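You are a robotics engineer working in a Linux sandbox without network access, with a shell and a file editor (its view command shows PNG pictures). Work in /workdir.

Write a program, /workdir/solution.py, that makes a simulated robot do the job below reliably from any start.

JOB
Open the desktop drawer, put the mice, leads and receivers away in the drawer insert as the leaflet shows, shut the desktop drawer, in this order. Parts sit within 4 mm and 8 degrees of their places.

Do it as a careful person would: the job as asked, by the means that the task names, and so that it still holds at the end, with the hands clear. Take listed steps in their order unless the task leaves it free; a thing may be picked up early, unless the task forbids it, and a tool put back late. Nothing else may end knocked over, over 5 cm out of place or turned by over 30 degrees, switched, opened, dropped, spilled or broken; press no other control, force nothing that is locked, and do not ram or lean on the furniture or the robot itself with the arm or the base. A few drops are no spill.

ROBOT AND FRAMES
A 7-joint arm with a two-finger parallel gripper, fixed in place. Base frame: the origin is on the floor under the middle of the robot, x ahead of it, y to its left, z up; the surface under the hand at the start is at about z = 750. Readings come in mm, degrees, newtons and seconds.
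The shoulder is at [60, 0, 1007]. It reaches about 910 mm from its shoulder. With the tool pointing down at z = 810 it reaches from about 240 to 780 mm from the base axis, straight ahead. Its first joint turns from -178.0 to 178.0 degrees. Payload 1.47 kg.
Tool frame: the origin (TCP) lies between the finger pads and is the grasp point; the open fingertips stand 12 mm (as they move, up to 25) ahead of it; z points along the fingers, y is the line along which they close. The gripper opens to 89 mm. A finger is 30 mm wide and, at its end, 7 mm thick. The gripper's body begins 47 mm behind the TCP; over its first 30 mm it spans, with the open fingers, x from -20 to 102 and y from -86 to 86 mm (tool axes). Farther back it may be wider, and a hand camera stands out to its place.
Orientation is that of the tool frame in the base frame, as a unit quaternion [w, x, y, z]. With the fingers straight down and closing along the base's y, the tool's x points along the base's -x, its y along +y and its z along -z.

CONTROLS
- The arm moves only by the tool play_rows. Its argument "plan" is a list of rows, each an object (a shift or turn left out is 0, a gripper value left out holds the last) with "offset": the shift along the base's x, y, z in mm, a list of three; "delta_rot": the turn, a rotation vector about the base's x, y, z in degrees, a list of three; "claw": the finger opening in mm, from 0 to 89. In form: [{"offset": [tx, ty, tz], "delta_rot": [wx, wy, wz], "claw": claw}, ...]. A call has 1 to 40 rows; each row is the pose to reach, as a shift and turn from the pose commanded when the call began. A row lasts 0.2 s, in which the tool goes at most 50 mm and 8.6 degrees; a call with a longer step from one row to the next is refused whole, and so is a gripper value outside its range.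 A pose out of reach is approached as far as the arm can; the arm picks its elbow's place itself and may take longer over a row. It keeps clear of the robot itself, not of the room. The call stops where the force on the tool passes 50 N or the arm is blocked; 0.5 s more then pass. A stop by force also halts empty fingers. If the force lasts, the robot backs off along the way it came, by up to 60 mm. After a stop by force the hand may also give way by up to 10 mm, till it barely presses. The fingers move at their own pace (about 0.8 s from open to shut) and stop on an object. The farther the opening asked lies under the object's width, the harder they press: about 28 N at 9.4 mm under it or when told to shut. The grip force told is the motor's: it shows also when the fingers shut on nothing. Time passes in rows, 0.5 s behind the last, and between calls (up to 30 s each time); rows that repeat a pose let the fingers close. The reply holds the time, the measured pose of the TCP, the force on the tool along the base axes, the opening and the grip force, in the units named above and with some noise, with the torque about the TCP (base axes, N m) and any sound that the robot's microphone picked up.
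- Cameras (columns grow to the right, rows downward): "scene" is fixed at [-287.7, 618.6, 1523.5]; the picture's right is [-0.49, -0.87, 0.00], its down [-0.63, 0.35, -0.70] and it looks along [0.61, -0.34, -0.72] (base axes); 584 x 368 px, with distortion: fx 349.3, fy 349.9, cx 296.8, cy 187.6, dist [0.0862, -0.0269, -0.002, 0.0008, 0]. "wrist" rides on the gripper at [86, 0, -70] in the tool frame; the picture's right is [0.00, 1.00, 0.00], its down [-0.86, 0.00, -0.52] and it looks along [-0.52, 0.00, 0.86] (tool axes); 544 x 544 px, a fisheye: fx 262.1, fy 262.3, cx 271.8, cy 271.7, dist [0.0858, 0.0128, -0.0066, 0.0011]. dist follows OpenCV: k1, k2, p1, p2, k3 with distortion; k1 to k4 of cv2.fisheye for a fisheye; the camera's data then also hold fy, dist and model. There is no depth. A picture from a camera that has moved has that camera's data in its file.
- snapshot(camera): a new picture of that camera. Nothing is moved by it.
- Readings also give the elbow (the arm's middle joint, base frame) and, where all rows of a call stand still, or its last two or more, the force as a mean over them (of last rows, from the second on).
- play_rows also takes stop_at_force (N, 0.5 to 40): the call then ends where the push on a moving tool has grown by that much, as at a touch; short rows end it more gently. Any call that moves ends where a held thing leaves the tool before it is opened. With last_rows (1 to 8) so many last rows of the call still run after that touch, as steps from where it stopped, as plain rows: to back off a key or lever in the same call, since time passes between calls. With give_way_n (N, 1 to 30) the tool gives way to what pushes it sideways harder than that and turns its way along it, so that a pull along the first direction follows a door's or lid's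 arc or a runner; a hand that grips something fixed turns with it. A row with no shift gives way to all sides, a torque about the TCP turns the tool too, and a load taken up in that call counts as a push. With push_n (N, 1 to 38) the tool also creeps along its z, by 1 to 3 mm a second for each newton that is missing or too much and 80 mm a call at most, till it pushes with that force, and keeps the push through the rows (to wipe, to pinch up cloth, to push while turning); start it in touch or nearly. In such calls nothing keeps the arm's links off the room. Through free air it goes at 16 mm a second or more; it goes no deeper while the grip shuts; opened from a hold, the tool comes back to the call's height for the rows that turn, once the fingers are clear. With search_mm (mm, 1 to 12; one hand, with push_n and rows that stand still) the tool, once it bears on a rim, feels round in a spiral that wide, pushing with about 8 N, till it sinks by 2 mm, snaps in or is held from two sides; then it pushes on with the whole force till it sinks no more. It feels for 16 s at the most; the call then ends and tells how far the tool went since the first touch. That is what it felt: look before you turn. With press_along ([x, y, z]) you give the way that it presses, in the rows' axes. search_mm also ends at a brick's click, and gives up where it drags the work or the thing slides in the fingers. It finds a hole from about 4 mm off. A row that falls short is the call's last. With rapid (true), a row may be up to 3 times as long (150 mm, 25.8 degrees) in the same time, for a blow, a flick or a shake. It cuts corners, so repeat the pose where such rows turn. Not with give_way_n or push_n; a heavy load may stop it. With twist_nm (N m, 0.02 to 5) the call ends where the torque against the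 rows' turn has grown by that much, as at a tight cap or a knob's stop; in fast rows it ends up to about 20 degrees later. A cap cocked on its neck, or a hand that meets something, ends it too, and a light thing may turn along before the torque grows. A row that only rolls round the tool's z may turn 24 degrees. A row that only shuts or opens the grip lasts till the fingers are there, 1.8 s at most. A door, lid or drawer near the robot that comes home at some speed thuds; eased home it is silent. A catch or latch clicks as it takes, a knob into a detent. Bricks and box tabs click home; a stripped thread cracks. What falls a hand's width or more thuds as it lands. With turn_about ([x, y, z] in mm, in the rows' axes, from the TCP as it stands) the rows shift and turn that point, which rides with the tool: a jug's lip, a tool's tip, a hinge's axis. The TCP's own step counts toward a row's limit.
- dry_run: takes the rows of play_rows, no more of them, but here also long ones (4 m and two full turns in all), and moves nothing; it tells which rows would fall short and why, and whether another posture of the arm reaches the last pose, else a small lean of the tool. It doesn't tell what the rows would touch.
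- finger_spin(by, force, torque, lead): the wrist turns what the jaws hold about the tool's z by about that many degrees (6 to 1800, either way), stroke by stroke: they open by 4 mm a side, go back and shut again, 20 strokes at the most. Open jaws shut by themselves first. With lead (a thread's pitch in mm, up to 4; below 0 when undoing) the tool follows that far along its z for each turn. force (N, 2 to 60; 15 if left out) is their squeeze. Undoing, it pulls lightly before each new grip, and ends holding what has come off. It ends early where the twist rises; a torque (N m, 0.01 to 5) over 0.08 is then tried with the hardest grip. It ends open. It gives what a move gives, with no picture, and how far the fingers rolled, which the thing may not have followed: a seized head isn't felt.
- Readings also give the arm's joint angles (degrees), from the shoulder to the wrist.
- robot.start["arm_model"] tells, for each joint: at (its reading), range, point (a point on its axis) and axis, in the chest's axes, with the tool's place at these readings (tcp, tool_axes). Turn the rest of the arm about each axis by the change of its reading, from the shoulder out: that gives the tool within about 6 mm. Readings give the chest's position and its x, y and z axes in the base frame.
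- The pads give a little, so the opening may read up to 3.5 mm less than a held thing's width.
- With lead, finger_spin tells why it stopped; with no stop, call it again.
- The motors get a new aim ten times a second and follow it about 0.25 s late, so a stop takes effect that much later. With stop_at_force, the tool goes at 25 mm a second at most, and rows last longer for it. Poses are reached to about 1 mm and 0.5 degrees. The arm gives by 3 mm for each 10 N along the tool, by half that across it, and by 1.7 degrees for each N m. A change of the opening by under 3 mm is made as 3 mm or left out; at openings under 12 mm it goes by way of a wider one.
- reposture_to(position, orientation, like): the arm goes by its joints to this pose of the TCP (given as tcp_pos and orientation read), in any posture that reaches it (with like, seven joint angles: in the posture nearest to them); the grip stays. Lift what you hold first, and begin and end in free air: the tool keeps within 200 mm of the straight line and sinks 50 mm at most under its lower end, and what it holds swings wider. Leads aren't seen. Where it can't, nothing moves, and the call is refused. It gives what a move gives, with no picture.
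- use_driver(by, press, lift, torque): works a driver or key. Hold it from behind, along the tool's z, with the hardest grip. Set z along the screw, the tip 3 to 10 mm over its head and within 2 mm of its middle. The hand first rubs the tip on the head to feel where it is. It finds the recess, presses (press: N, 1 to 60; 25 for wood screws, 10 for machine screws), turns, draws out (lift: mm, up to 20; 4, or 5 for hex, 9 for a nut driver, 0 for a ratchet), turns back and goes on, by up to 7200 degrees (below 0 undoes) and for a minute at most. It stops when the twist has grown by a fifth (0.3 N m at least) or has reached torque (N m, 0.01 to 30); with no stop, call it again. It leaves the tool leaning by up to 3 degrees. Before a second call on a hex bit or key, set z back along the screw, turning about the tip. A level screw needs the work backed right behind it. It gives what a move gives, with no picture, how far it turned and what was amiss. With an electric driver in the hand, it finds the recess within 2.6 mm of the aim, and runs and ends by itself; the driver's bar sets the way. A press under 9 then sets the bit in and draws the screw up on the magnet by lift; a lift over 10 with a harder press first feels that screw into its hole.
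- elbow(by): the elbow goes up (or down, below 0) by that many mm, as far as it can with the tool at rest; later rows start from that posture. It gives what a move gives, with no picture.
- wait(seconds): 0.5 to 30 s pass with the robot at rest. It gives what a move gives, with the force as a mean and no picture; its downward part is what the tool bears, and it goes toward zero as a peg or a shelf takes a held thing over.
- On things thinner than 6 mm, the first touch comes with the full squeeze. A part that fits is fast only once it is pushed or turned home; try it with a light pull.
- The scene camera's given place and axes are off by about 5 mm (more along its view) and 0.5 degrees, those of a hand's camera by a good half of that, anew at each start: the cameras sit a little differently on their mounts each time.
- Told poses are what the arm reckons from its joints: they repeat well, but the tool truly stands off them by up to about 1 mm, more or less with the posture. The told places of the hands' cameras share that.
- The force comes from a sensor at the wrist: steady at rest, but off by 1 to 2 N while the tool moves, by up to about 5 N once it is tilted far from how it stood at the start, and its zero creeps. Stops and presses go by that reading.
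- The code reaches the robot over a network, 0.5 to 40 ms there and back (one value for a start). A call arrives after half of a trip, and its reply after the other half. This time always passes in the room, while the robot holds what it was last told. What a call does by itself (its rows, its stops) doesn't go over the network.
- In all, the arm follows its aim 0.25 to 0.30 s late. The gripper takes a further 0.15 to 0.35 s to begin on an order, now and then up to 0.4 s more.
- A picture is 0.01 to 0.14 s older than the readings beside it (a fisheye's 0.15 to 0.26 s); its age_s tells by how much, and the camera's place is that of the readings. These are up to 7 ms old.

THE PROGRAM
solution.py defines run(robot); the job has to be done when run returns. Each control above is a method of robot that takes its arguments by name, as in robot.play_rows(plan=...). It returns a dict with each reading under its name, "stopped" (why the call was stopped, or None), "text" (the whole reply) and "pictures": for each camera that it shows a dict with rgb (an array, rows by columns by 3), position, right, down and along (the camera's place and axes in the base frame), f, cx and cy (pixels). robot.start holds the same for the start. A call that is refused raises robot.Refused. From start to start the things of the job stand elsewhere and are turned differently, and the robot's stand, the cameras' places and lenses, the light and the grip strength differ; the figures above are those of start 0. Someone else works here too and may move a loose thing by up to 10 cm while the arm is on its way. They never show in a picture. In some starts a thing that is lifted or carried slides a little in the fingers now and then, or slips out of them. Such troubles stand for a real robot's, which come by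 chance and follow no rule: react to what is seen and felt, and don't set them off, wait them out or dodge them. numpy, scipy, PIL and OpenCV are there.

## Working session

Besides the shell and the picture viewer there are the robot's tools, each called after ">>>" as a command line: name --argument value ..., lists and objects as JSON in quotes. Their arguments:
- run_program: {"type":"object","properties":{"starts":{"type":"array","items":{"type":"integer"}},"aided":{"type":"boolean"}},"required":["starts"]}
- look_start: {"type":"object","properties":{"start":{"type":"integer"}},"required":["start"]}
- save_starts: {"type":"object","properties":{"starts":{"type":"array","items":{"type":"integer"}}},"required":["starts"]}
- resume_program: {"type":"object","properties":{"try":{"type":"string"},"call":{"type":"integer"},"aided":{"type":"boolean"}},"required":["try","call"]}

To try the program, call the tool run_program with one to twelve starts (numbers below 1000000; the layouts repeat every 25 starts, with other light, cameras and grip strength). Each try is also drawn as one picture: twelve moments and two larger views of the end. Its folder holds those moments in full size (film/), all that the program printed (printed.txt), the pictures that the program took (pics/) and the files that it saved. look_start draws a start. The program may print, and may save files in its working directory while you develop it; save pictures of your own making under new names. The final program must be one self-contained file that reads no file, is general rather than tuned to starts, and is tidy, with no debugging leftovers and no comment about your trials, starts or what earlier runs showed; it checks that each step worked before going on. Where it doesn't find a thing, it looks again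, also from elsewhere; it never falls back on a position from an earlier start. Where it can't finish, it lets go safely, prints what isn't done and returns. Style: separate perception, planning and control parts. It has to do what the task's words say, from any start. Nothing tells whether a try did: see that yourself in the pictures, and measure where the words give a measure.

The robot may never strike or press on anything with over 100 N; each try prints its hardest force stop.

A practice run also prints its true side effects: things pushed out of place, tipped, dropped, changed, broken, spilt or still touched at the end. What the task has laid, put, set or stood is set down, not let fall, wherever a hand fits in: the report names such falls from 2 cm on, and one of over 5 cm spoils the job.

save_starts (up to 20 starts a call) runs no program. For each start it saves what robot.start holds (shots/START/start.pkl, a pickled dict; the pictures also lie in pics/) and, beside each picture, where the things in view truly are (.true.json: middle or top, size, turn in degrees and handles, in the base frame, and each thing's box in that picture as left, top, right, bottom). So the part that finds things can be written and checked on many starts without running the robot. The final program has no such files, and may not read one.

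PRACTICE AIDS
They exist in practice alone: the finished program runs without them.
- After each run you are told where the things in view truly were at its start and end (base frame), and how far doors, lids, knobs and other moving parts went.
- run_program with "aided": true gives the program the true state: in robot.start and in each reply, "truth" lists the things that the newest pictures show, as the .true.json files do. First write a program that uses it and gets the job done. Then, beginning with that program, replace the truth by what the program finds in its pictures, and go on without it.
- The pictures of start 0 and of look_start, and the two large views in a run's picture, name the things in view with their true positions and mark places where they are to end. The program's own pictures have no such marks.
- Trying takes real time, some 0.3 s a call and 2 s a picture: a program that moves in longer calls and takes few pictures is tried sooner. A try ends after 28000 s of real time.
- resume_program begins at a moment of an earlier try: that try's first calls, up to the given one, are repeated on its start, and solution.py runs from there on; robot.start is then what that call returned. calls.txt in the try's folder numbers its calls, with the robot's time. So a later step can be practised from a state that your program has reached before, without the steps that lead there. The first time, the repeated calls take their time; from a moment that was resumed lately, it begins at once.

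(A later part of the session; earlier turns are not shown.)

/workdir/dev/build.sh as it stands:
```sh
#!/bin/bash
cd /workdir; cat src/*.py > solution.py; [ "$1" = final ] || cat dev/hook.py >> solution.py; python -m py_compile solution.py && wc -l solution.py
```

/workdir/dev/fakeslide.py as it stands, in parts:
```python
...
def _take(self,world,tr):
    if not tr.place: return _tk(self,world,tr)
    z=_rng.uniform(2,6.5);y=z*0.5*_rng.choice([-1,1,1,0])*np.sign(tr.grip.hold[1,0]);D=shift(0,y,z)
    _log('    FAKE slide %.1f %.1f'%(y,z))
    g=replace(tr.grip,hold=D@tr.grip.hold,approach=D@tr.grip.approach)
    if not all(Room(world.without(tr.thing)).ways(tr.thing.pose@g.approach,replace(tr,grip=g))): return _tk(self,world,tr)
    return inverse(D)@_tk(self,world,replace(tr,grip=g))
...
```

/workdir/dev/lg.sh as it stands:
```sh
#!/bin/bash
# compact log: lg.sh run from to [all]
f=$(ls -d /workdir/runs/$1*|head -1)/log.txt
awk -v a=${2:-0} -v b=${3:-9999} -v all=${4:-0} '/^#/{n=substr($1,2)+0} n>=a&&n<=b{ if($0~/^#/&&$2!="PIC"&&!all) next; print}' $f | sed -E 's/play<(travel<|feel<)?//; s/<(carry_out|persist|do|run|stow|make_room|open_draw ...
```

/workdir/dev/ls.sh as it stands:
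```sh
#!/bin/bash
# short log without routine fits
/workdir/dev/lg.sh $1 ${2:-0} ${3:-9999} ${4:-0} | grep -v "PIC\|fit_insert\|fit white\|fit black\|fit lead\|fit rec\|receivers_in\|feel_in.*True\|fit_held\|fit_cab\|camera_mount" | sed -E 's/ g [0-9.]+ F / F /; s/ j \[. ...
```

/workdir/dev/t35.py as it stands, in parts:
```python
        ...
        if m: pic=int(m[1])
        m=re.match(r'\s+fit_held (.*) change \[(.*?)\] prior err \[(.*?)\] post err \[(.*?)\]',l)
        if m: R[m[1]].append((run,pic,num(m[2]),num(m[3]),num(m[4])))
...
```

```bash
cd /workdir && (cd dev; python ver.py 048); for r in 313 319 316; do grep -E "FAKE|fit_held|feel_in [a-z]|\*\*|play<feel<lower<put_into" runs/048_start$r/log.txt | sed -E 's/^#[0-9]+ t[0-9]+ play<feel<lower<put_into\S* [0-9]+ \[[^]]*\] e(\[[^]]*\]).*F (\[[^]]*\]).*/ RIM \1/; s/change \[[^]]*\] prior err \[[^]]*\]//; s/ mouse//; s/ +/ /g; s/fit_held //; s/feel_in [a-z]* //; s/post err//' | tr '\n' ' ' | sed 's/FAKE slide/\n/g' | cut -c1-260; echo; done; dev/ls.sh 048_start316 | grep -v FAKE | head -50 | cut -c1-170
```

```text
048_start313 ins w 1.2 z0.0 0° | w 1.6 z0.0 0° | b 0.2 z0.0 1° | b 1.0 z0.0 0° | l 2.2 z0.0 0° | l 0.8 z0.0 1° | r 0.1 z-0.5 0° | r 1.5 z-0.5 0°
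048_start316 ins w 0.9 z0.0 0° | w 0.7 z0.0 0° | b 1.1 z0.0 0° | b 0.9 z0.0 0° | l 1.6 z0.0 1° | l 1.5 z0.0 0° | r 0.9 z-0.5 0° | r 0.2 z-0.5 -180°
048_start319 ins w 0.6 z0.0 0° | w 1.1 z0.0 -1° | b 0.3 z0.0 0° | b 0.6 z0.0 1° | l 1.5 z0.0 0° | l 2.2 z0.0 1° | r 0.2 z-0.5 0° | r 0.9 z-0.5 0°
 
 2.8 5.6  white  [ 0.1 0.1 0.5 -0.2 -0.3 0. ]  True probes 1 at [ 0.3 0.1 -0. ]  
 0.0 5.9 ** Looking again, as the thing slipped out of the fingers.  
 1.8 3.6  white  [ 0. -0.1 -0.1 0.1 -0.4 0.4]  True probes 1 at [ 0.2 0.2 -0.2]  
 2.1 4.1  black  [-0.1 0.2 0.2 0.3 0.3 0.4]  True probes 1 at [ 0.3 0.2 -0.1]  
 3.1 6.1 ** Looking again, as the thing slipped out of the fingers.  
 1.4 2.9  black  [-0.4 0.7 0.2 0. -0.2 -0. ]  True probes 1 at [0.2 0.3 0. ]  
 2.3 4.5  lead  [ 0.6 -0.7 3.9 0.2 0.5 0.7]  False probes 1 at [-0.2 -0.4 5.1]  RIM [ 0.5 0.4 14.2]  lead  [ 0.9 -1.1 0.3 0.1 -0.3 -1.2]  True probes 1 at [ 0.2 -0.1 0.6]  
 1.5 3.1  lead  [-0.5 3.2 3.5 -0.2 0.3 0.5]  False probes 1 at [ 0.5 -0.6 4.1]  RIM [ 0.1 -0.9 13. ]  lead  [ 0.2 1.2 -0. -0.2 -0.2 0.3]  True probes 1 at [ 0.3 -0.8 0.6]  
 2.5 5.1  receiver  [-0.4 -2.2 4.3 0. 0. 0.2]  False probes 1 at [-0.4 0.1 15.5]  RIM [ 0.3 -0.1 18.7]  receiver  [-0.3 -0.5 0.1 0. 0. 0.1]  True probes 1 at [ 0.5 -0.4 0. ]  
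 1.6 3.1  receiver  [-0.3 2.6 2.6 0. 0. 0.5]  False probes 1 at [ 1.3 0. 12.1]  RIM [-0.5 -0.2 16.8]  receiver  [0.1 0.8 0.2 0. 0. 0.6]  True probes 1 at [-0.3 0.2 0. ] ** Everything is put away and the drawer is shut. 

 
 -2.7 5.4 ** Looking again, as the thing slipped out of the fingers.  
 0.0 3.2  white  [ 1.1 0. -0.5 -0.3 0.1 -0.3]  True probes 1 at [ 0.5 -0.2 -0.6]  
 0.0 3.1  white  [ 1.4 -0.3 -0.1 0.3 0. -0.4]  True probes 1 at [ 0.3 0.1 -0. ]  
 -2.4 4.8  black  [ 1.4 -0.1 -0.4 0.1 -0.1 0.1]  True probes 1 at [0.3 0.2 0. ]  
 2.0 4.1  black  [ 1.6 -0.4 -0.1 0. -0. -0.5]  True probes 1 at [ 0.2 0.5 -0. ]  
 -2.7 5.4  lead  [ 1.8 -0.5 5.2 -0.2 -0.6 -0.8]  False probes 1 at [ 1.5 -0.2 6.4]  RIM [ 0.3 -0.3 15.2]  lead  [ 1.5 0.8 -0.5 -0.1 0.7 0. ]  True probes 1 at [ 0.5 -0.3 0.6]  
 -3.0 6.1  lead  [ 2.1 -8. 6.7 0.8 1. -3.7]  False probes 1 at [-0.1 -0.6 13.7]  RIM [-0.4 0.6 16.8]  lead  [ 1.5 -1.3 -0.8 -0.5 -0.1 -0.8]  True probes 1 at [ 0.5 -0.5 0.2]  
 -0.0 2.3  receiver  [ 1.8 1.5 1.4 0. 0. -0.3]  True probes 1 at [0.2 0. 1.8]  
 -2.4 4.7  receiver  [ 1.5 3.2 4.1 0. 0. -0.2]  False probes 1 at [ 0. -0.1 15.5]  RIM [ 0.3 -0. 18.5]  receiver  [ 1.1 -0.3 -0.2 0. 0. -0.1]  True probes 1 at [ 0.1 -0.1 -0. ] ** Everything is put away and the drawer is shut. 

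** Looking again, as the white is no longer where it was.  
 -2.8 5.6 ** Looking again, as the thing slipped out of the fingers.  
 0.0 5.9 ** Looking again, as the thing slipped out of the fingers.  
 1.8 3.6  white  [ 0.1 0.8 -0.2 0.2 -0. 0.1]  True probes 1 at [ 0.7 -0.2 -0.1]  
 2.1 4.1  white  [ 0.1 -0.2 -0.1 0.4 -0.1 0.3]  True probes 1 at [ 0.5 -0. -0.1]  
 3.1 6.1 ** Looking again, as the thing slipped out of the fingers.  
 1.4 2.9  black  [ 0.6 -0. -0.2 0.3 0.5 -0.4]  True probes 1 at [ 0.5 -0. 0.2]  
 -2.3 4.5  black  [ 0.5 -0.3 -0.3 -0.1 0.3 0.4]  True probes 1 at [0.4 0.1 0.3]  
 1.5 3.1  lead  [0.7 2.7 3.6 0.7 0.4 0.2]  False probes 1 at [1.2 0.3 7.6]  RIM [-0.3 0.2 12.9]  lead  [ 0.7 0.7 0.4 -1.1 0.2 -0.1]  True probes 1 at [0.1 0. 0.6]  
 2.5 5.1  lead  [ 0.5 -4.5 5.7 -0.5 0.4 -3.1]  False probes 1 at [ 2. -0.1 10.6]  RIM [ 0.9 0.3 14.8]  lead  [ 0.9 -0.2 -0.7 1.5 0.1 -1.6]  True probes 1 at [0.7 0.2 0.9]  
 1.6 3.1  receiver  [ 0. -1.7 4.3 0. 0. -0.5]  False probes 1 at [-0. -0.1 15.2]  RIM [ 0.3 0.3 18.7]  receiver  [ 0. 0.7 -0.6 0. 0. -0.4]  True probes 1 at [ 0. -0.2 -0.2]  
 2.3 4.6 ** Looking again, as the thing slipped out of the fingers.  
 -2.2 4.4  receiver  [ 0.1 -3.7 4.2 0. 0. 0.1]  False probes 1 at [-0.1 0. 15.6]  RIM [-0.2 0.3 18.6]  receiver  [ 0.2 -0.2 -0.4 0. 0. -0. ]  True probes 1 at [0.3 0.4 0.1] ** Everything is put away and the drawer is shut. 

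 SURVEY 00000000 w(-347,-36,16) l(314,-46,8) w(-479,-157,16) l(105,-220,8) b(60,-101,16) b(420,-190,16) S(-125,-226,10) r^0(-103,-230,26) r^0(-147,-22
> black [60 -101 -113] -> [200 -230 0] desk az90 lean0
 SURVEY 00000000 w(-347,-36,16) w(-480,-158,16) l(314,-47,8) l(105,-220,8) b(419,-190,16) S(-125,-227,10) b(201,-229,16) r^0(-103,-230,26) r^0(-147,-2
 locate_drawer 165 change [-0 -0 -0 ]
> white [-347 -36 -170] -> [-126 -75 -0 ] place az-90 lean10
** Looking again, as the white is no longer where it was.
 locate_drawer 165 change [-0 0 -0 ]
 SURVEY 00000000 w(-480,-158,16) w(-314,18,16) l(314,-46,8) l(105,-219,8) b(419,-189,16) S(-125,-226,10) b(201,-229,16) r^0(-103,-230,26) r^0(-146,-22
> white [-479 -157 -173] -> [-126 -75 0 ] place az-90 lean10
** Looking again, as the thing slipped out of the fingers.
 TRUE white [-135 -63 41] yaw 20 tilt 10
 locate_drawer 166 change [0 -0 -0 ]
 SURVEY 00000000 w(-314,18,16) l(313,-46,8) l(105,-220,8) b(419,-189,16) S(-125,-227,10) b(201,-229,16) r^0(-103,-230,26) r^0(-146,-223,26) w^9(-135,-
== DRAG [-135 -63 78] [-24 -6 0]
 TRUE white [-152 -72 42] yaw 26 tilt 14
 locate_drawer 166 change [-0 0 0]
 SURVEY 00000000 w(-313,17,16) l(315,-46,8) l(106,-220,8) b(420,-189,16) S(-124,-227,10) b(202,-229,16) r^0(-102,-231,26) r^0(-146,-223,26) w^14(-151,
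> white [-155 -71 25] -> [-240 -230 -0] desk az90 lean3
 locate_drawer 165 change [-0 0 -0 ]
 SURVEY 00000000 w(-240,-229,16) w(-313,18,16) l(315,-46,8) l(106,-219,8) b(421,-189,16) S(-124,-226,10) b(202,-229,16) r^0(-102,-230,26) r^0(-145,-22
> white [-240 -229 0] -> [-126 -75 -0 ] place az90 lean10
** Looking again, as the thing slipped out of the fingers.
 locate_drawer 165 change [0 -0 -0]
 SURVEY 00000000 w(-243,-228,16) l(315,-46,8) w(-313,18,16) l(106,-220,8) b(420,-189,16) b(202,-229,16) S(-124,-227,10) r^0(-102,-230,26) r^0(-145,-22
> white [-242 -228 0] -> [-126 -75 -0 ] place az90 lean10
> white [-312 17 -167] -> [-380 -200 0] desk az-90 lean18
> white [-380 -200 0] -> [-42 -76 0 ] place az90 lean10
> black [203 -228 1 ] -> [126 -76 -0 ] place az90 lean10
** Looking again, as the thing slipped out of the fingers.
 locate_drawer 165 change [1 0 0]
 SURVEY 11000000 l(315,-45,8) l(106,-219,8) b(420,-189,16) S(-124,-226,10) b(199,-227,16) r^0(-102,-230,26) r^0(-146,-223,26) 
> black [198 -227 0] -> [126 -75 -0 ] place az90 lean10
> black [421 -188 40] -> [42 -76 0 ] place az90 lean10
> lead [316 -44 36] -> [198 -54 0 ] place az90 lean10
 plug_depth -0.5
 feel_in lead False probes 1 at [1 0 7]
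> lead [107 -220 151] -> [-198 -55 0 ] place az-90 lean10
 plug_depth -0.0
 feel_in lead False probes 1 at [2 -0 10]
> receiver [-144 -223 170] -> [-198 -118 180 ] place az-90 lean0
 feel_in receiver False probes 1 at [-0 -0 15]
> receiver [-101 -231 170 ] -> [198 -118 180 ] place az-90 lean0
** Looking again, as the thing slipped out of the fingers.
 TRUE white receiver [198 -131 33] yaw 0 tilt 68
 locate_drawer 165 change [0 0 0]
 SURVEY 11111110 r5^0(198,-129,31) 
> receiver5 [197 -128 -172] -> [340 -215 0] desk az-90 lean0
 TRUE white receiver [340 -211 4] yaw 179 tilt 90
 locate_drawer 165 change [-0 -0 -0 ]
 SURVEY 11111110 r5(341,-210,4) 
```

```bash
cd /workdir && dev/build.sh final && wc solution.py && awk 'length>110' solution.py | wc -l && grep -n -i -E "fakeslide|hook|debug|truth|trial|aided|TODO" solution.py | head; python -c "import ast;ast.parse(open('solution.py').read())"; python -m pyflakes solution.py 2>&1 | head
```

```text
2422 solution.py
  2422  13422 112369 solution.py
0
python3.13: No module named pyflakes
```

>>> run_program --starts '[412,413,414,415,416,417,418,419,420,421,422,423]'

```text
start 412: the program ran to its end; ended at 1194 s after 549 calls; force stops 0; side effects: none; picture: runs/049_start412/film.png
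truly, at the start (base frame, mm): desktop drawer middle [603.0, 419.0, 780.0], slid to 0.0 (shut 0.0, open 165.0); white travel mouse middle [87.0, 565.0, 766.0], turned 157.0 degrees; white travel mouse middle [307.0, 326.0, 766.0], turned 96.0 degrees; black travel mouse middle [587.0, -27.0, 766.0], turned 110.0 degrees; black travel mouse middle [687.0, 86.0, 766.0], turned 56.0 degrees; tied lead middle [462.0, 232.0, 758.0], turned 46.0 degrees; white receiver middle [197.0, 417.0, 775.0], turned -28.0 degrees; tied lead middle [559.0, 237.0, 758.0], turned -14.0 degrees; white receiver middle [236.0, 397.0, 775.0], turned -28.0 degrees
truly, at the end (base frame, mm): desktop drawer middle [486.0, 302.0, 780.0], slid to 164.8 (shut 0.0, open 165.0); white travel mouse middle [477.0, 354.0, 784.0], turned -45.0 degrees; white travel mouse middle [418.0, 413.0, 784.0], turned -45.0 degrees; black travel mouse middle [536.0, 294.0, 784.0], turned -45.0 degrees; black travel mouse middle [596.0, 235.0, 784.0], turned -45.0 degrees; tied lead middle [381.0, 478.0, 779.0], turned -45.0 degrees; white receiver middle [571.0, 104.0, 766.0], turned 135.0 degrees; tied lead middle [661.0, 199.0, 779.0], turned -45.0 degrees; white receiver middle [337.0, 433.0, 782.0], turned -45.0 degrees; drawer insert middle [511.0, 327.0, 769.0], turned -45.0 degrees; leaflet middle [646.0, 462.0, 971.0], turned -45.0 degrees; receiver stand middle [217.0, 407.0, 760.0], turned -28.0 degrees
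truly, parts that move: desktop drawer slides from 0 (shut) to 165 (open) mm: 0 at the start, 0 to 165 on the way, 164.8 at the end
Looking again, as the thing slipped out of the fingers.
Looking again, as the thing slipped out of the fingers.
Looking again, as the thing slipped out of the fingers.
Looking again, as the receiver doesn't go into its place.
Looking again, as the receiver is no longer where it was.
Looking again, as the receiver is no longer where it was.
Looking again, as the receiver is no longer where it was.
Looking again, as the receiver is no longer where it was.
Looking again, as the receiver is no longer where it was.
Looking again, as the receiver is no longer where it was.
Looking again, as the receiver is no longer where it was.
Looking again, as the receiver is no longer where it was.
Giving up, as the receiver is no longer where it was.
Not done: putting away a receiver, shutting the drawer.

start 413: the program ran to its end; ended at 532 s after 268 calls; force stops 0; side effects: none; picture: runs/049_start413/film.png
truly, at the start (base frame, mm): desktop drawer middle [723.0, -80.0, 780.0], slid to 0.0 (shut 0.0, open 165.0); white travel mouse middle [692.0, 265.0, 766.0], turned -118.0 degrees; white travel mouse middle [529.0, 4.0, 766.0], turned -65.0 degrees; black travel mouse middle [506.0, -331.0, 766.0], turned 119.0 degrees; black travel mouse middle [503.0, -477.0, 766.0], turned 88.0 degrees; tied lead middle [391.0, -222.0, 758.0], turned -52.0 degrees; white receiver middle [418.0, 89.0, 775.0], turned -109.0 degrees; tied lead middle [457.0, -147.0, 758.0], turned -76.0 degrees; white receiver middle [404.0, 48.0, 775.0], turned -109.0 degrees; receiver stand middle [411.0, 69.0, 760.0], turned -109.0 degrees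; leaflet middle [784.0, -80.0, 971.0], turned -90.0 degrees
truly, at the end (base frame, mm): desktop drawer middle [723.0, -80.0, 780.0], slid to 0.0 (shut 0.0, open 165.0); leaflet middle [784.0, -80.0, 971.0], turned -90.0 degrees; receiver stand middle [411.0, 69.0, 760.0], turned -109.0 degrees
truly, parts that move: desktop drawer slides from 0 (shut) to 165 (open) mm: 0 at the start, 0 to 165 on the way, 0 at the end
Everything is put away and the drawer is shut.

start 414: the program ran to its end; ended at 543 s after 261 calls; force stops 0; side effects: none; picture: runs/049_start414/film.png
truly, at the start (base frame, mm): desktop drawer middle [673.0, -80.0, 780.0], slid to 0.0 (shut 0.0, open 165.0); white travel mouse middle [513.0, 287.0, 766.0], turned 158.0 degrees; white travel mouse middle [436.0, 36.0, 766.0], turned 102.0 degrees; black travel mouse middle [515.0, -60.0, 766.0], turned 74.0 degrees; black travel mouse middle [573.0, -419.0, 766.0], turned 122.0 degrees; tied lead middle [360.0, -496.0, 758.0], turned 89.0 degrees; white receiver middle [310.0, 196.0, 775.0], turned -95.0 degrees; tied lead middle [539.0, -314.0, 758.0], turned 72.0 degrees; white receiver middle [307.0, 152.0, 775.0], turned -95.0 degrees; leaflet middle [734.0, -80.0, 971.0], turned -90.0 degrees; receiver stand middle [309.0, 174.0, 760.0], turned -95.0 degrees
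truly, at the end (base frame, mm): desktop drawer middle [673.0, -80.0, 780.0], slid to -0.0 (shut 0.0, open 165.0); leaflet middle [734.0, -80.0, 971.0], turned -90.0 degrees; receiver stand middle [309.0, 174.0, 760.0], turned -95.0 degrees
truly, parts that move: desktop drawer slides from 0 (shut) to 165 (open) mm: 0 at the start, 0 to 165 on the way, -0 at the end
Everything is put away and the drawer is shut.

start 415: the program ran to its end; ended at 534 s after 251 calls; force stops 0; side effects: none; picture: runs/049_start415/film.png
truly, at the start (base frame, mm): desktop drawer middle [723.0, -130.0, 780.0], slid to 0.0 (shut 0.0, open 165.0); white travel mouse middle [586.0, 116.0, 766.0], turned 112.0 degrees; white travel mouse middle [545.0, 284.0, 766.0], turned -108.0 degrees; black travel mouse middle [575.0, -222.0, 766.0], turned 66.0 degrees; black travel mouse middle [415.0, -426.0, 766.0], turned 26.0 degrees; tied lead middle [568.0, -29.0, 758.0], turned 172.0 degrees; white receiver middle [389.0, 141.0, 775.0], turned -123.0 degrees; tied lead middle [406.0, -101.0, 758.0], turned 67.0 degrees; white receiver middle [365.0, 104.0, 775.0], turned -123.0 degrees; receiver stand middle [377.0, 122.0, 760.0], turned -123.0 degrees; leaflet middle [784.0, -134.0, 971.0], turned -88.0 degrees
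truly, at the end (base frame, mm): desktop drawer middle [723.0, -130.0, 780.0], slid to -0.0 (shut 0.0, open 165.0); leaflet middle [784.0, -134.0, 971.0], turned -88.0 degrees; receiver stand middle [378.0, 124.0, 760.0], turned -122.0 degrees
truly, parts that move: desktop drawer slides from 0 (shut) to 165 (open) mm: 0 at the start, 0 to 165 on the way, -0 at the end
Everything is put away and the drawer is shut.

start 416: the program ran to its end; ended at 492 s after 232 calls; force stops 0; side effects: none; picture: runs/049_start416/film.png
truly, at the start (base frame, mm): desktop drawer middle [497.0, 525.0, 780.0], slid to 0.0 (shut 0.0, open 165.0); white travel mouse middle [184.0, 704.0, 766.0], turned 144.0 degrees; white travel mouse middle [4.0, 711.0, 766.0], turned 141.0 degrees; black travel mouse middle [425.0, 370.0, 766.0], turned -159.0 degrees; black travel mouse middle [617.0, 53.0, 766.0], turned -4.0 degrees; tied lead middle [373.0, 253.0, 758.0], turned 106.0 degrees; white receiver middle [193.0, 429.0, 775.0], turned -55.0 degrees; tied lead middle [645.0, 228.0, 758.0], turned -9.0 degrees; white receiver middle [219.0, 393.0, 775.0], turned -55.0 degrees; receiver stand middle [206.0, 411.0, 760.0], turned -55.0 degrees
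truly, at the end (base frame, mm): desktop drawer middle [497.0, 525.0, 780.0], slid to -0.0 (shut 0.0, open 165.0); receiver stand middle [206.0, 410.0, 760.0], turned -54.0 degrees; leaflet middle [540.0, 568.0, 971.0], turned -45.0 degrees
truly, parts that move: desktop drawer slides from 0 (shut) to 165 (open) mm: 0 at the start, 0 to 165 on the way, -0 at the end
Everything is put away and the drawer is shut.

start 417: the program ran to its end; ended at 712 s after 340 calls; force stops 0; side effects: none; picture: runs/049_start417/film.png
truly, at the start (base frame, mm): desktop drawer middle [567.0, 454.0, 780.0], slid to 0.0 (shut 0.0, open 165.0); white travel mouse middle [322.0, 353.0, 766.0], turned -164.0 degrees; white travel mouse middle [281.0, 575.0, 766.0], turned 169.0 degrees; black travel mouse middle [559.0, 64.0, 766.0], turned 13.0 degrees; black travel mouse middle [590.0, 227.0, 766.0], turned -148.0 degrees; tied lead middle [460.0, 210.0, 758.0], turned 60.0 degrees; white receiver middle [145.0, 376.0, 775.0], turned -32.0 degrees; tied lead middle [505.0, 330.0, 758.0], turned 12.0 degrees; white receiver middle [183.0, 353.0, 775.0], turned -32.0 degrees; receiver stand middle [164.0, 365.0, 760.0], turned -32.0 degrees
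truly, at the end (base frame, mm): desktop drawer middle [567.0, 454.0, 780.0], slid to -0.0 (shut 0.0, open 165.0); leaflet middle [625.0, 482.0, 971.0], turned -46.0 degrees; receiver stand middle [164.0, 365.0, 760.0], turned -31.0 degrees
truly, parts that move: desktop drawer slides from 0 (shut) to 165 (open) mm: 0 at the start, 0 to 165 on the way, -0 at the end
Looking again, as the white mouse is no longer where it was.
Looking again, as the thing slipped out of the fingers.
Everything is put away and the drawer is shut.

start 418: the program ran to its end; ended at 2548 s after 1045 calls; force stops 0; side effects: none; picture: runs/049_start418/film.png
truly, at the start (base frame, mm): desktop drawer middle [490.0, -462.0, 780.0], slid to 0.0 (shut 0.0, open 165.0); white travel mouse middle [649.0, 34.0, 766.0], turned -138.0 degrees; white travel mouse middle [391.0, -255.0, 766.0], turned 50.0 degrees; black travel mouse middle [116.0, -372.0, 766.0], turned -175.0 degrees; black travel mouse middle [99.0, -648.0, 766.0], turned 81.0 degrees; tied lead middle [230.0, -448.0, 758.0], turned -142.0 degrees; white receiver middle [416.0, -94.0, 775.0], turned -123.0 degrees; tied lead middle [311.0, -384.0, 758.0], turned 139.0 degrees; white receiver middle [391.0, -131.0, 775.0], turned -123.0 degrees; leaflet middle [547.0, -496.0, 971.0], turned -135.0 degrees
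truly, at the end (base frame, mm): desktop drawer middle [378.0, -350.0, 780.0], slid to 157.6 (shut 0.0, open 165.0); white travel mouse middle [507.0, -48.0, 766.0], turned -139.0 degrees; white travel mouse middle [606.0, -100.0, 766.0], turned -144.0 degrees; black travel mouse middle [215.0, -327.0, 766.0], turned -136.0 degrees; black travel mouse middle [142.0, -396.0, 766.0], turned -138.0 degrees; tied lead middle [172.0, -558.0, 758.0], turned -124.0 degrees; white receiver middle [416.0, -94.0, 775.0], turned -123.0 degrees; tied lead middle [681.0, -67.0, 758.0], turned 44.0 degrees; white receiver middle [542.0, -170.0, 811.0], turned -135.0 degrees; drawer insert middle [437.0, -343.0, 785.0], turned -135.0 degrees; leaflet middle [547.0, -496.0, 971.0], turned -135.0 degrees; receiver stand middle [403.0, -113.0, 760.0], turned -123.0 degrees
truly, parts that move: desktop drawer slides from 0 (shut) to 165 (open) mm: 0 at the start, 0 to 165 on the way, 157.6 at the end; large binder clip handle turns from 0 (shut) to 32 (open) degrees: -0 at the start, -0 to -0 on the way, -0 at the end
Looking again, as the black mouse is no longer where it was.
Looking again, as the receiver doesn't go into its place.
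Looking again, as the thing slipped out of the fingers.
Looking again, as the arm fell short of where it should go.
Looking again, as the thing slipped out of the fingers.
Looking again, as the thing slipped out of the fingers.
Looking again, as the hand has met something.
Looking again, as the thing slipped out of the fingers.
Looking again, as the thing slipped out of the fingers.
Looking again, as the arm fell short of where it should go.
Looking again, as the arm fell short of where it should go.
Looking again, as the thing slipped out of the fingers.
Looking again, as the arm fell short of where it should go.
Looking again, as the thing slipped out of the fingers.
Looking again, as the arm fell short of where it should go.
Looking again, as the arm fell short of where it should go.
Looking again, as the arm fell short of where it should go.
Giving up, as the arm fell short of where it should go.
Not done: putting away a white mouse, putting away a white mouse, putting away a black mouse, putting away a black mouse, putting away a lead, putting away a lead, putting away a receiver, putting away a receiver, shutting the drawer.

start 419: the program ran to its end; ended at 1230 s after 548 calls; force stops 0; side effects: none; picture: runs/049_start419/film.png
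truly, at the start (base frame, mm): desktop drawer middle [638.0, 454.0, 780.0], slid to 0.0 (shut 0.0, open 165.0); white travel mouse middle [182.0, 561.0, 766.0], turned 153.0 degrees; white travel mouse middle [178.0, 405.0, 766.0], turned 33.0 degrees; black travel mouse middle [541.0, 270.0, 766.0], turned 120.0 degrees; black travel mouse middle [604.0, 122.0, 766.0], turned -5.0 degrees; tied lead middle [458.0, 352.0, 758.0], turned 75.0 degrees; white receiver middle [314.0, 464.0, 775.0], turned -67.0 degrees; tied lead middle [758.0, -63.0, 758.0], turned -138.0 degrees; white receiver middle [331.0, 423.0, 775.0], turned -67.0 degrees; receiver stand middle [322.0, 443.0, 760.0], turned -67.0 degrees
truly, at the end (base frame, mm): desktop drawer middle [638.0, 454.0, 780.0], slid to -0.0 (shut 0.0, open 165.0); leaflet middle [680.0, 505.0, 971.0], turned -45.0 degrees; receiver stand middle [323.0, 445.0, 760.0], turned -67.0 degrees
truly, parts that move: desktop drawer slides from 0 (shut) to 165 (open) mm: 0 at the start, 0 to 165 on the way, -0 at the end
Looking again, as the thing slipped out of the fingers.
Looking again, as the thing slipped out of the fingers.
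Looking again, as the thing slipped out of the fingers.
Looking again, as the white mouse is no longer where it was.
Looking again, as the arm fell short of where it should go.
Looking again, as the thing slipped out of the fingers.
Looking again, as the thing slipped out of the fingers.
Everything is put away and the drawer is shut.

start 420: the program ran to its end; ended at 675 s after 329 calls; force stops 0; side effects: none; picture: runs/049_start420/film.png
truly, at the start (base frame, mm): desktop drawer middle [497.0, 525.0, 780.0], slid to 0.0 (shut 0.0, open 165.0); white travel mouse middle [17.0, 518.0, 766.0], turned -70.0 degrees; white travel mouse middle [149.0, 693.0, 766.0], turned -113.0 degrees; black travel mouse middle [581.0, 13.0, 766.0], turned -75.0 degrees; black travel mouse middle [765.0, 198.0, 766.0], turned 139.0 degrees; tied lead middle [441.0, 327.0, 758.0], turned 92.0 degrees; white receiver middle [164.0, 527.0, 775.0], turned -55.0 degrees; tied lead middle [578.0, 266.0, 758.0], turned 13.0 degrees; white receiver middle [189.0, 491.0, 775.0], turned -55.0 degrees; receiver stand middle [176.0, 509.0, 760.0], turned -55.0 degrees; leaflet middle [523.0, 577.0, 971.0], turned -45.0 degrees
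truly, at the end (base frame, mm): desktop drawer middle [497.0, 525.0, 780.0], slid to 0.0 (shut 0.0, open 165.0); leaflet middle [523.0, 577.0, 971.0], turned -45.0 degrees; receiver stand middle [177.0, 511.0, 760.0], turned -55.0 degrees
truly, parts that move: desktop drawer slides from 0 (shut) to 165 (open) mm: 0 at the start, 0 to 165 on the way, 0 at the end; large binder clip handle turns from 0 (shut) to 32 (open) degrees: -0 at the start, -0 to -0 on the way, -0 at the end
Looking again, as the thing slipped out of the fingers.
Everything is put away and the drawer is shut.

start 421: the program ran to its end; ended at 3930 s after 1458 calls; force stops 0; side effects: wd receiver on the floor; picture: runs/049_start421/film.png
truly, at the start (base frame, mm): desktop drawer middle [426.0, 596.0, 780.0], slid to 0.0 (shut 0.0, open 165.0); white travel mouse middle [163.0, 645.0, 766.0], turned 6.0 degrees; white travel mouse middle [230.0, 424.0, 766.0], turned -87.0 degrees; black travel mouse middle [498.0, 305.0, 766.0], turned 173.0 degrees; black travel mouse middle [567.0, 14.0, 766.0], turned -98.0 degrees; tied lead middle [687.0, 235.0, 758.0], turned -7.0 degrees; white receiver middle [-4.0, 571.0, 775.0], turned -64.0 degrees; tied lead middle [307.0, 235.0, 758.0], turned 177.0 degrees; white receiver middle [16.0, 532.0, 775.0], turned -64.0 degrees; leaflet middle [469.0, 639.0, 971.0], turned -45.0 degrees
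truly, at the end (base frame, mm): desktop drawer middle [312.0, 482.0, 780.0], slid to 161.3 (shut 0.0, open 165.0); white travel mouse middle [243.0, 592.0, 784.0], turned -45.0 degrees; white travel mouse middle [302.0, 532.0, 784.0], turned -45.0 degrees; black travel mouse middle [424.0, 412.0, 784.0], turned -46.0 degrees; black travel mouse middle [362.0, 473.0, 784.0], turned -45.0 degrees; tied lead middle [208.0, 659.0, 779.0], turned -44.0 degrees; tied lead middle [487.0, 376.0, 779.0], turned -45.0 degrees; white receiver middle [162.0, 613.0, 782.0], turned -45.0 degrees; drawer insert middle [336.0, 506.0, 769.0], turned -45.0 degrees; leaflet middle [469.0, 639.0, 971.0], turned -45.0 degrees; receiver stand middle [6.0, 551.0, 760.0], turned -64.0 degrees
truly, parts that move: desktop drawer slides from 0 (shut) to 165 (open) mm: 0 at the start, 0 to 165 on the way, 161.3 at the end; large binder clip handle turns from 0 (shut) to 32 (open) degrees: -0 at the start, -0 to -0 on the way, -0 at the end
Looking again, as the white mouse is no longer where it was.
Looking again, as the thing slipped out of the fingers.
Looking again, as the thing slipped out of the fingers.
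Looking again, as the thing slipped out of the fingers.
Looking again, as the thing slipped out of the fingers.
Looking again, as a receiver is not to be seen.
Looking again, as a receiver is not to be seen.
Looking again, as a receiver is not to be seen.
Looking again, as a receiver is not to be seen.
Looking again, as the hand has met something.
Looking again, as a receiver is not to be seen.
Looking again, as the fingers have missed the receiver.
Looking again, as a receiver is not to be seen.
Looking again, as a receiver is not to be seen.
Looking again, as the fingers have missed the receiver.
Looking again, as the fingers have missed the receiver.
Looking again, as the fingers have missed the receiver.
Looking again, as the thing slipped out of the fingers.
Looking again, as the hand has met something.
Looking again, as the hand has met something.
Looking again, as a receiver is not to be seen.
Looking again, as the hand has met something.
Looking again, as the hand has met something.
Looking again, as a receiver is not to be seen.
Looking again, as the hand has met something.
Looking again, as a receiver is not to be seen.
Looking again, as a receiver is not to be seen.
Looking again, as a receiver is not to be seen.
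Looking again, as the fingers have missed the receiver.
Giving up, as the hand has met something.
Not done: putting away a receiver, shutting the drawer.

start 422: the program ran to its end; ended at 996 s after 489 calls; force stops 0; side effects: none; picture: runs/049_start422/film.png
truly, at the start (base frame, mm): desktop drawer middle [673.0, 20.0, 780.0], slid to 0.0 (shut 0.0, open 165.0); white travel mouse middle [312.0, 84.0, 766.0], turned -76.0 degrees; white travel mouse middle [639.0, 454.0, 766.0], turned -123.0 degrees; black travel mouse middle [510.0, -20.0, 766.0], turned 32.0 degrees; black travel mouse middle [347.0, -348.0, 766.0], turned -24.0 degrees; tied lead middle [500.0, 113.0, 758.0], turned 100.0 degrees; white receiver middle [383.0, 330.0, 775.0], turned -110.0 degrees; tied lead middle [334.0, -34.0, 758.0], turned 94.0 degrees; white receiver middle [367.0, 289.0, 775.0], turned -110.0 degrees
truly, at the end (base frame, mm): desktop drawer middle [673.0, 20.0, 780.0], slid to -0.0 (shut 0.0, open 165.0); leaflet middle [736.0, 33.0, 971.0], turned -90.0 degrees; receiver stand middle [375.0, 310.0, 760.0], turned -110.0 degrees
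truly, parts that move: desktop drawer slides from 0 (shut) to 165 (open) mm: 0 at the start, 0 to 165 on the way, -0 at the end
Looking again, as the thing slipped out of the fingers.
Looking again, as the thing slipped out of the fingers.
Looking again, as the thing slipped out of the fingers.
Everything is put away and the drawer is shut.

start 423: the program ran to its end; ended at 585 s after 278 calls; force stops 0; side effects: none; picture: runs/049_start423/film.png
truly, at the start (base frame, mm): desktop drawer middle [567.0, 454.0, 780.0], slid to 0.0 (shut 0.0, open 165.0); white travel mouse middle [63.0, 520.0, 766.0], turned 63.0 degrees; white travel mouse middle [279.0, 524.0, 766.0], turned 102.0 degrees; black travel mouse middle [680.0, -72.0, 766.0], turned -62.0 degrees; black travel mouse middle [535.0, 229.0, 766.0], turned -132.0 degrees; tied lead middle [424.0, 352.0, 758.0], turned 39.0 degrees; white receiver middle [173.0, 320.0, 775.0], turned -20.0 degrees; tied lead middle [519.0, 30.0, 758.0], turned 13.0 degrees; white receiver middle [215.0, 304.0, 775.0], turned -20.0 degrees; receiver stand middle [194.0, 312.0, 760.0], turned -20.0 degrees; leaflet middle [601.0, 504.0, 971.0], turned -44.0 degrees
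truly, at the end (base frame, mm): desktop drawer middle [567.0, 454.0, 780.0], slid to -0.0 (shut 0.0, open 165.0); leaflet middle [601.0, 504.0, 971.0], turned -44.0 degrees; receiver stand middle [194.0, 311.0, 760.0], turned -18.0 degrees
truly, parts that move: desktop drawer slides from 0 (shut) to 165 (open) mm: 0 at the start, 0 to 165 on the way, -0 at the end
Everything is put away and the drawer is shut.
```

```bash
cd /workdir && cp solution.py dev/final_v2.py && cp -r src dev/src_bak7 && cat dev/ls.sh && wc -l src/*.py && cat src/g_job.py
```

```text
#!/bin/bash
# short log without routine fits
/workdir/dev/lg.sh $1 ${2:-0} ${3:-9999} ${4:-0} | grep -v "PIC\|fit_insert\|fit white\|fit black\|fit lead\|fit rec\|receivers_in\|feel_in.*True\|fit_held\|fit_cab\|camera_mount" | sed -E 's/ g [0-9.]+ F / F /; s/ j \[.*\] / /; s/== TRANSFER/>/; s/ mouse//; s/travel //; s/\.[0-9]?([] ])/\1/g; s/ cost.*//' | cut -c1-150
   133 src/a_geometry.py
    66 src/b0_shapes.py
   330 src/b1_models.py
   132 src/c1_vision.py
   116 src/c2_cabinet.py
   324 src/c3_things.py
   148 src/c4_tumbled.py
   487 src/d_planning.py
   148 src/e_control.py
   340 src/f_skills.py
   198 src/g_job.py
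  2422 total


# ======================================================================================
# The job
# ======================================================================================

MOST_STEPS = 110
MOST_TROUBLES = 30
MOST_IN_A_ROW = 9  # of troubles
AJAR = 60.0        # to here the drawer goes back when something is too close to it to be gripped


class Job:
    """Chooses each step by what is known, and looks at everything anew after a trouble."""

    def __init__(self, robot):
        self.arm = Arm(robot)
        self.lookout = Lookout(self.arm, Cameras(robot, self.arm))
        self.handler = Handler(self.arm, self.lookout)
        self.world = None
        self.just_surveyed = False
        self.in_a_row = 0       # troubles since the last step that went well
        self.last_resorts = itertools.cycle(itertools.permutations((self.drag, self.unpack_neighbour)))
        self.stand_home = None  # where the stand has to go back to

    def do(self):
        troubles = 0
        for _ in range(MOST_STEPS):
            try:
                if self.in_a_row and self.world and not self.just_surveyed:
                    self.survey()
                step = self.next_step()
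                if step is None:
                    return
                step()
                self.in_a_row = 0
            except (Trouble, ValueError, cv2.error) as trouble:  # a fit may break down on an odd picture
                troubles, self.in_a_row, self.just_surveyed = troubles + 1, self.in_a_row + 1, False
                self.handler.free_hand(self.world)
                enough = troubles == MOST_TROUBLES or self.in_a_row == MOST_IN_A_ROW
                print(f"{'Giving up' if enough else 'Looking again'}, as {trouble}.")
                if enough:
                    return

    def next_step(self):
        world = self.world
        if world is None:
            return self.find_cabinet
        if world.astray():
            return self.rescue
        if not all(place.filled for place in world.places):
            return self.stow_next if world.cabinet.is_open else self.open_drawer
        if world.cabinet.opened != 0:
            return self.shut_drawer
        return None if self.stand_home is None else self.return_stand

    def find_cabinet(self):
        self.world = self.lookout.find_cabinet()
        self.just_surveyed = True

    def survey(self):
        self.lookout.survey(self.world)
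        self.just_surveyed = True

    def carry_out(self, transfer):
        """Do the transfer, and see how a thing that had fallen has come to lie."""
        self.just_surveyed, thing = False, transfer.thing
        had_fallen = thing.kind.standing or thing in self.world.astray()
        if self.handler.carry_out(self.world, transfer) and had_fallen:
            self.survey()

    def move_drawer(self, opened):
        self.just_surveyed = False
        self.handler.move_drawer(self.world, opened)

    def park(self, things):
        transfer = plan_making_room(self.world, things)
        if transfer:
            for stand in self.world.all_loose(STAND):
                if self.stand_home is None and stand.box.distance(transfer.thing.middle) < 15:
                    self.stand_home = stand.pose
            self.carry_out(transfer)
        return bool(transfer)

    def draw_drawer_back(self, things):
        world = self.world
        outside = [thing for thing in things if not world.cabinet.contains(thing.middle)]
        helps = world.cabinet.is_open and bool(plan_making_room(world.with_drawer_at(AJAR), outside))
        if helps:
            self.move_drawer(AJAR)
            self.survey()
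        return helps

    def drag(self, things):
        plans = (plan_drag(self.world, thing) for thing in self.world.movable()
                 if thing in things and thing.kind is not STAND)
        drag = next(filter(None, plans), None)
        if drag:
            self.handler.drag(self.world, drag)
            self.survey()
        return bool(drag)

    def unpack_neighbour(self, things):
        place = place_to_empty(self.world, things)
        if place:
            self.world.unpack(place)
        return bool(place)

    def make_room(self, things):
        """Lay one of the things where it can be gripped well, or bring that a step nearer."""
        means = [self.park, self.draw_drawer_back, *next(self.last_resorts)]
        if self.in_a_row % 3 == 2 and not things[0].on_desk:  # gripping it where it lies has failed
            means.insert(0, self.drag)
        if not any(attempt(things) for attempt in means):
            raise Trouble(f"there is no room to grip the {things[0].kind.name}")

    def rescue(self):
        self.make_room(self.world.astray())

    def open_drawer(self):
        """Take one thing out of the drawer's way or, once it is seen to be clear, open the drawer."""
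        world = self.world
        if world.cabinet.opened == 0 and world.missing():
            raise Trouble(f"a {world.missing()[0].name} is not to be seen")
        things = in_the_way(world)
        if any(blocks_drawer(world.cabinet, thing) for thing in things):
            self.make_room(things)
            return
        if self.park(things):
            return
        if not self.just_surveyed:
            self.survey()
            return
        self.move_drawer(DRAWER_TRAVEL)
        if world.missing():
            self.survey()
        else:
            self.lookout.check_drawer(world)

    def stow_next(self):
        world = self.world
        kind = next(kind for kind in STOWING_ORDER if world.empty_places(kind))
        things = world.all_loose(kind)
        if not things:
            raise Trouble(f"a {kind.name} is not to be seen")
        transfer = cheapest(plan_stowing(world, thing) for thing in things)
        if transfer:
            self.carry_out(transfer)
        else:
            self.make_room(things)

    def shut_drawer(self):
        world = self.world
        if not world.cabinet.is_open:
            self.move_drawer(DRAWER_TRAVEL)
        self.lookout.check_drawer(world)
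        if not (world.cabinet.is_open and all(place.filled for place in world.places)):
            raise Trouble("not everything is seen to sit in its place")
        self.move_drawer(0)

    def return_stand(self):
        for stand in self.world.all_loose(STAND):
            home = self.stand_home
            if gap(stand.pose, home)[1] > 90:
                home = home @ END_FOR_END
            distance, angle = gap(stand.pose, home)
            if distance < 15 and angle < 10:
                self.stand_home = None
                return
            transfer = plan_transfer(self.world, stand, home)
            if transfer:
                self.carry_out(transfer)
                self.survey()
                return
        raise Trouble("the stand can't be put back")

    def withdraw(self):
        if self.world:
            with contextlib.suppress(Trouble):
                Driver(self.arm).go(self.world, vantage(self.world.cabinet, *FRONT_VANTAGE))

    def left_undone(self):
        if self.world is None:
            return ["the whole job"]
        undone = [f"putting away a {place.kind.name}" for place in self.world.places if not place.filled]
        if self.world.cabinet.opened != 0:
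            undone.append("shutting the drawer")
        if self.stand_home is not None:
            undone.append("putting the receiver stand back")
        return undone


def run(robot):
    job = Job(robot)
    job.do()
    job.withdraw()
    undone = job.left_undone()
    print(f"Not done: {', '.join(undone)}." if undone else "Everything is put away and the drawer is shut.")
```

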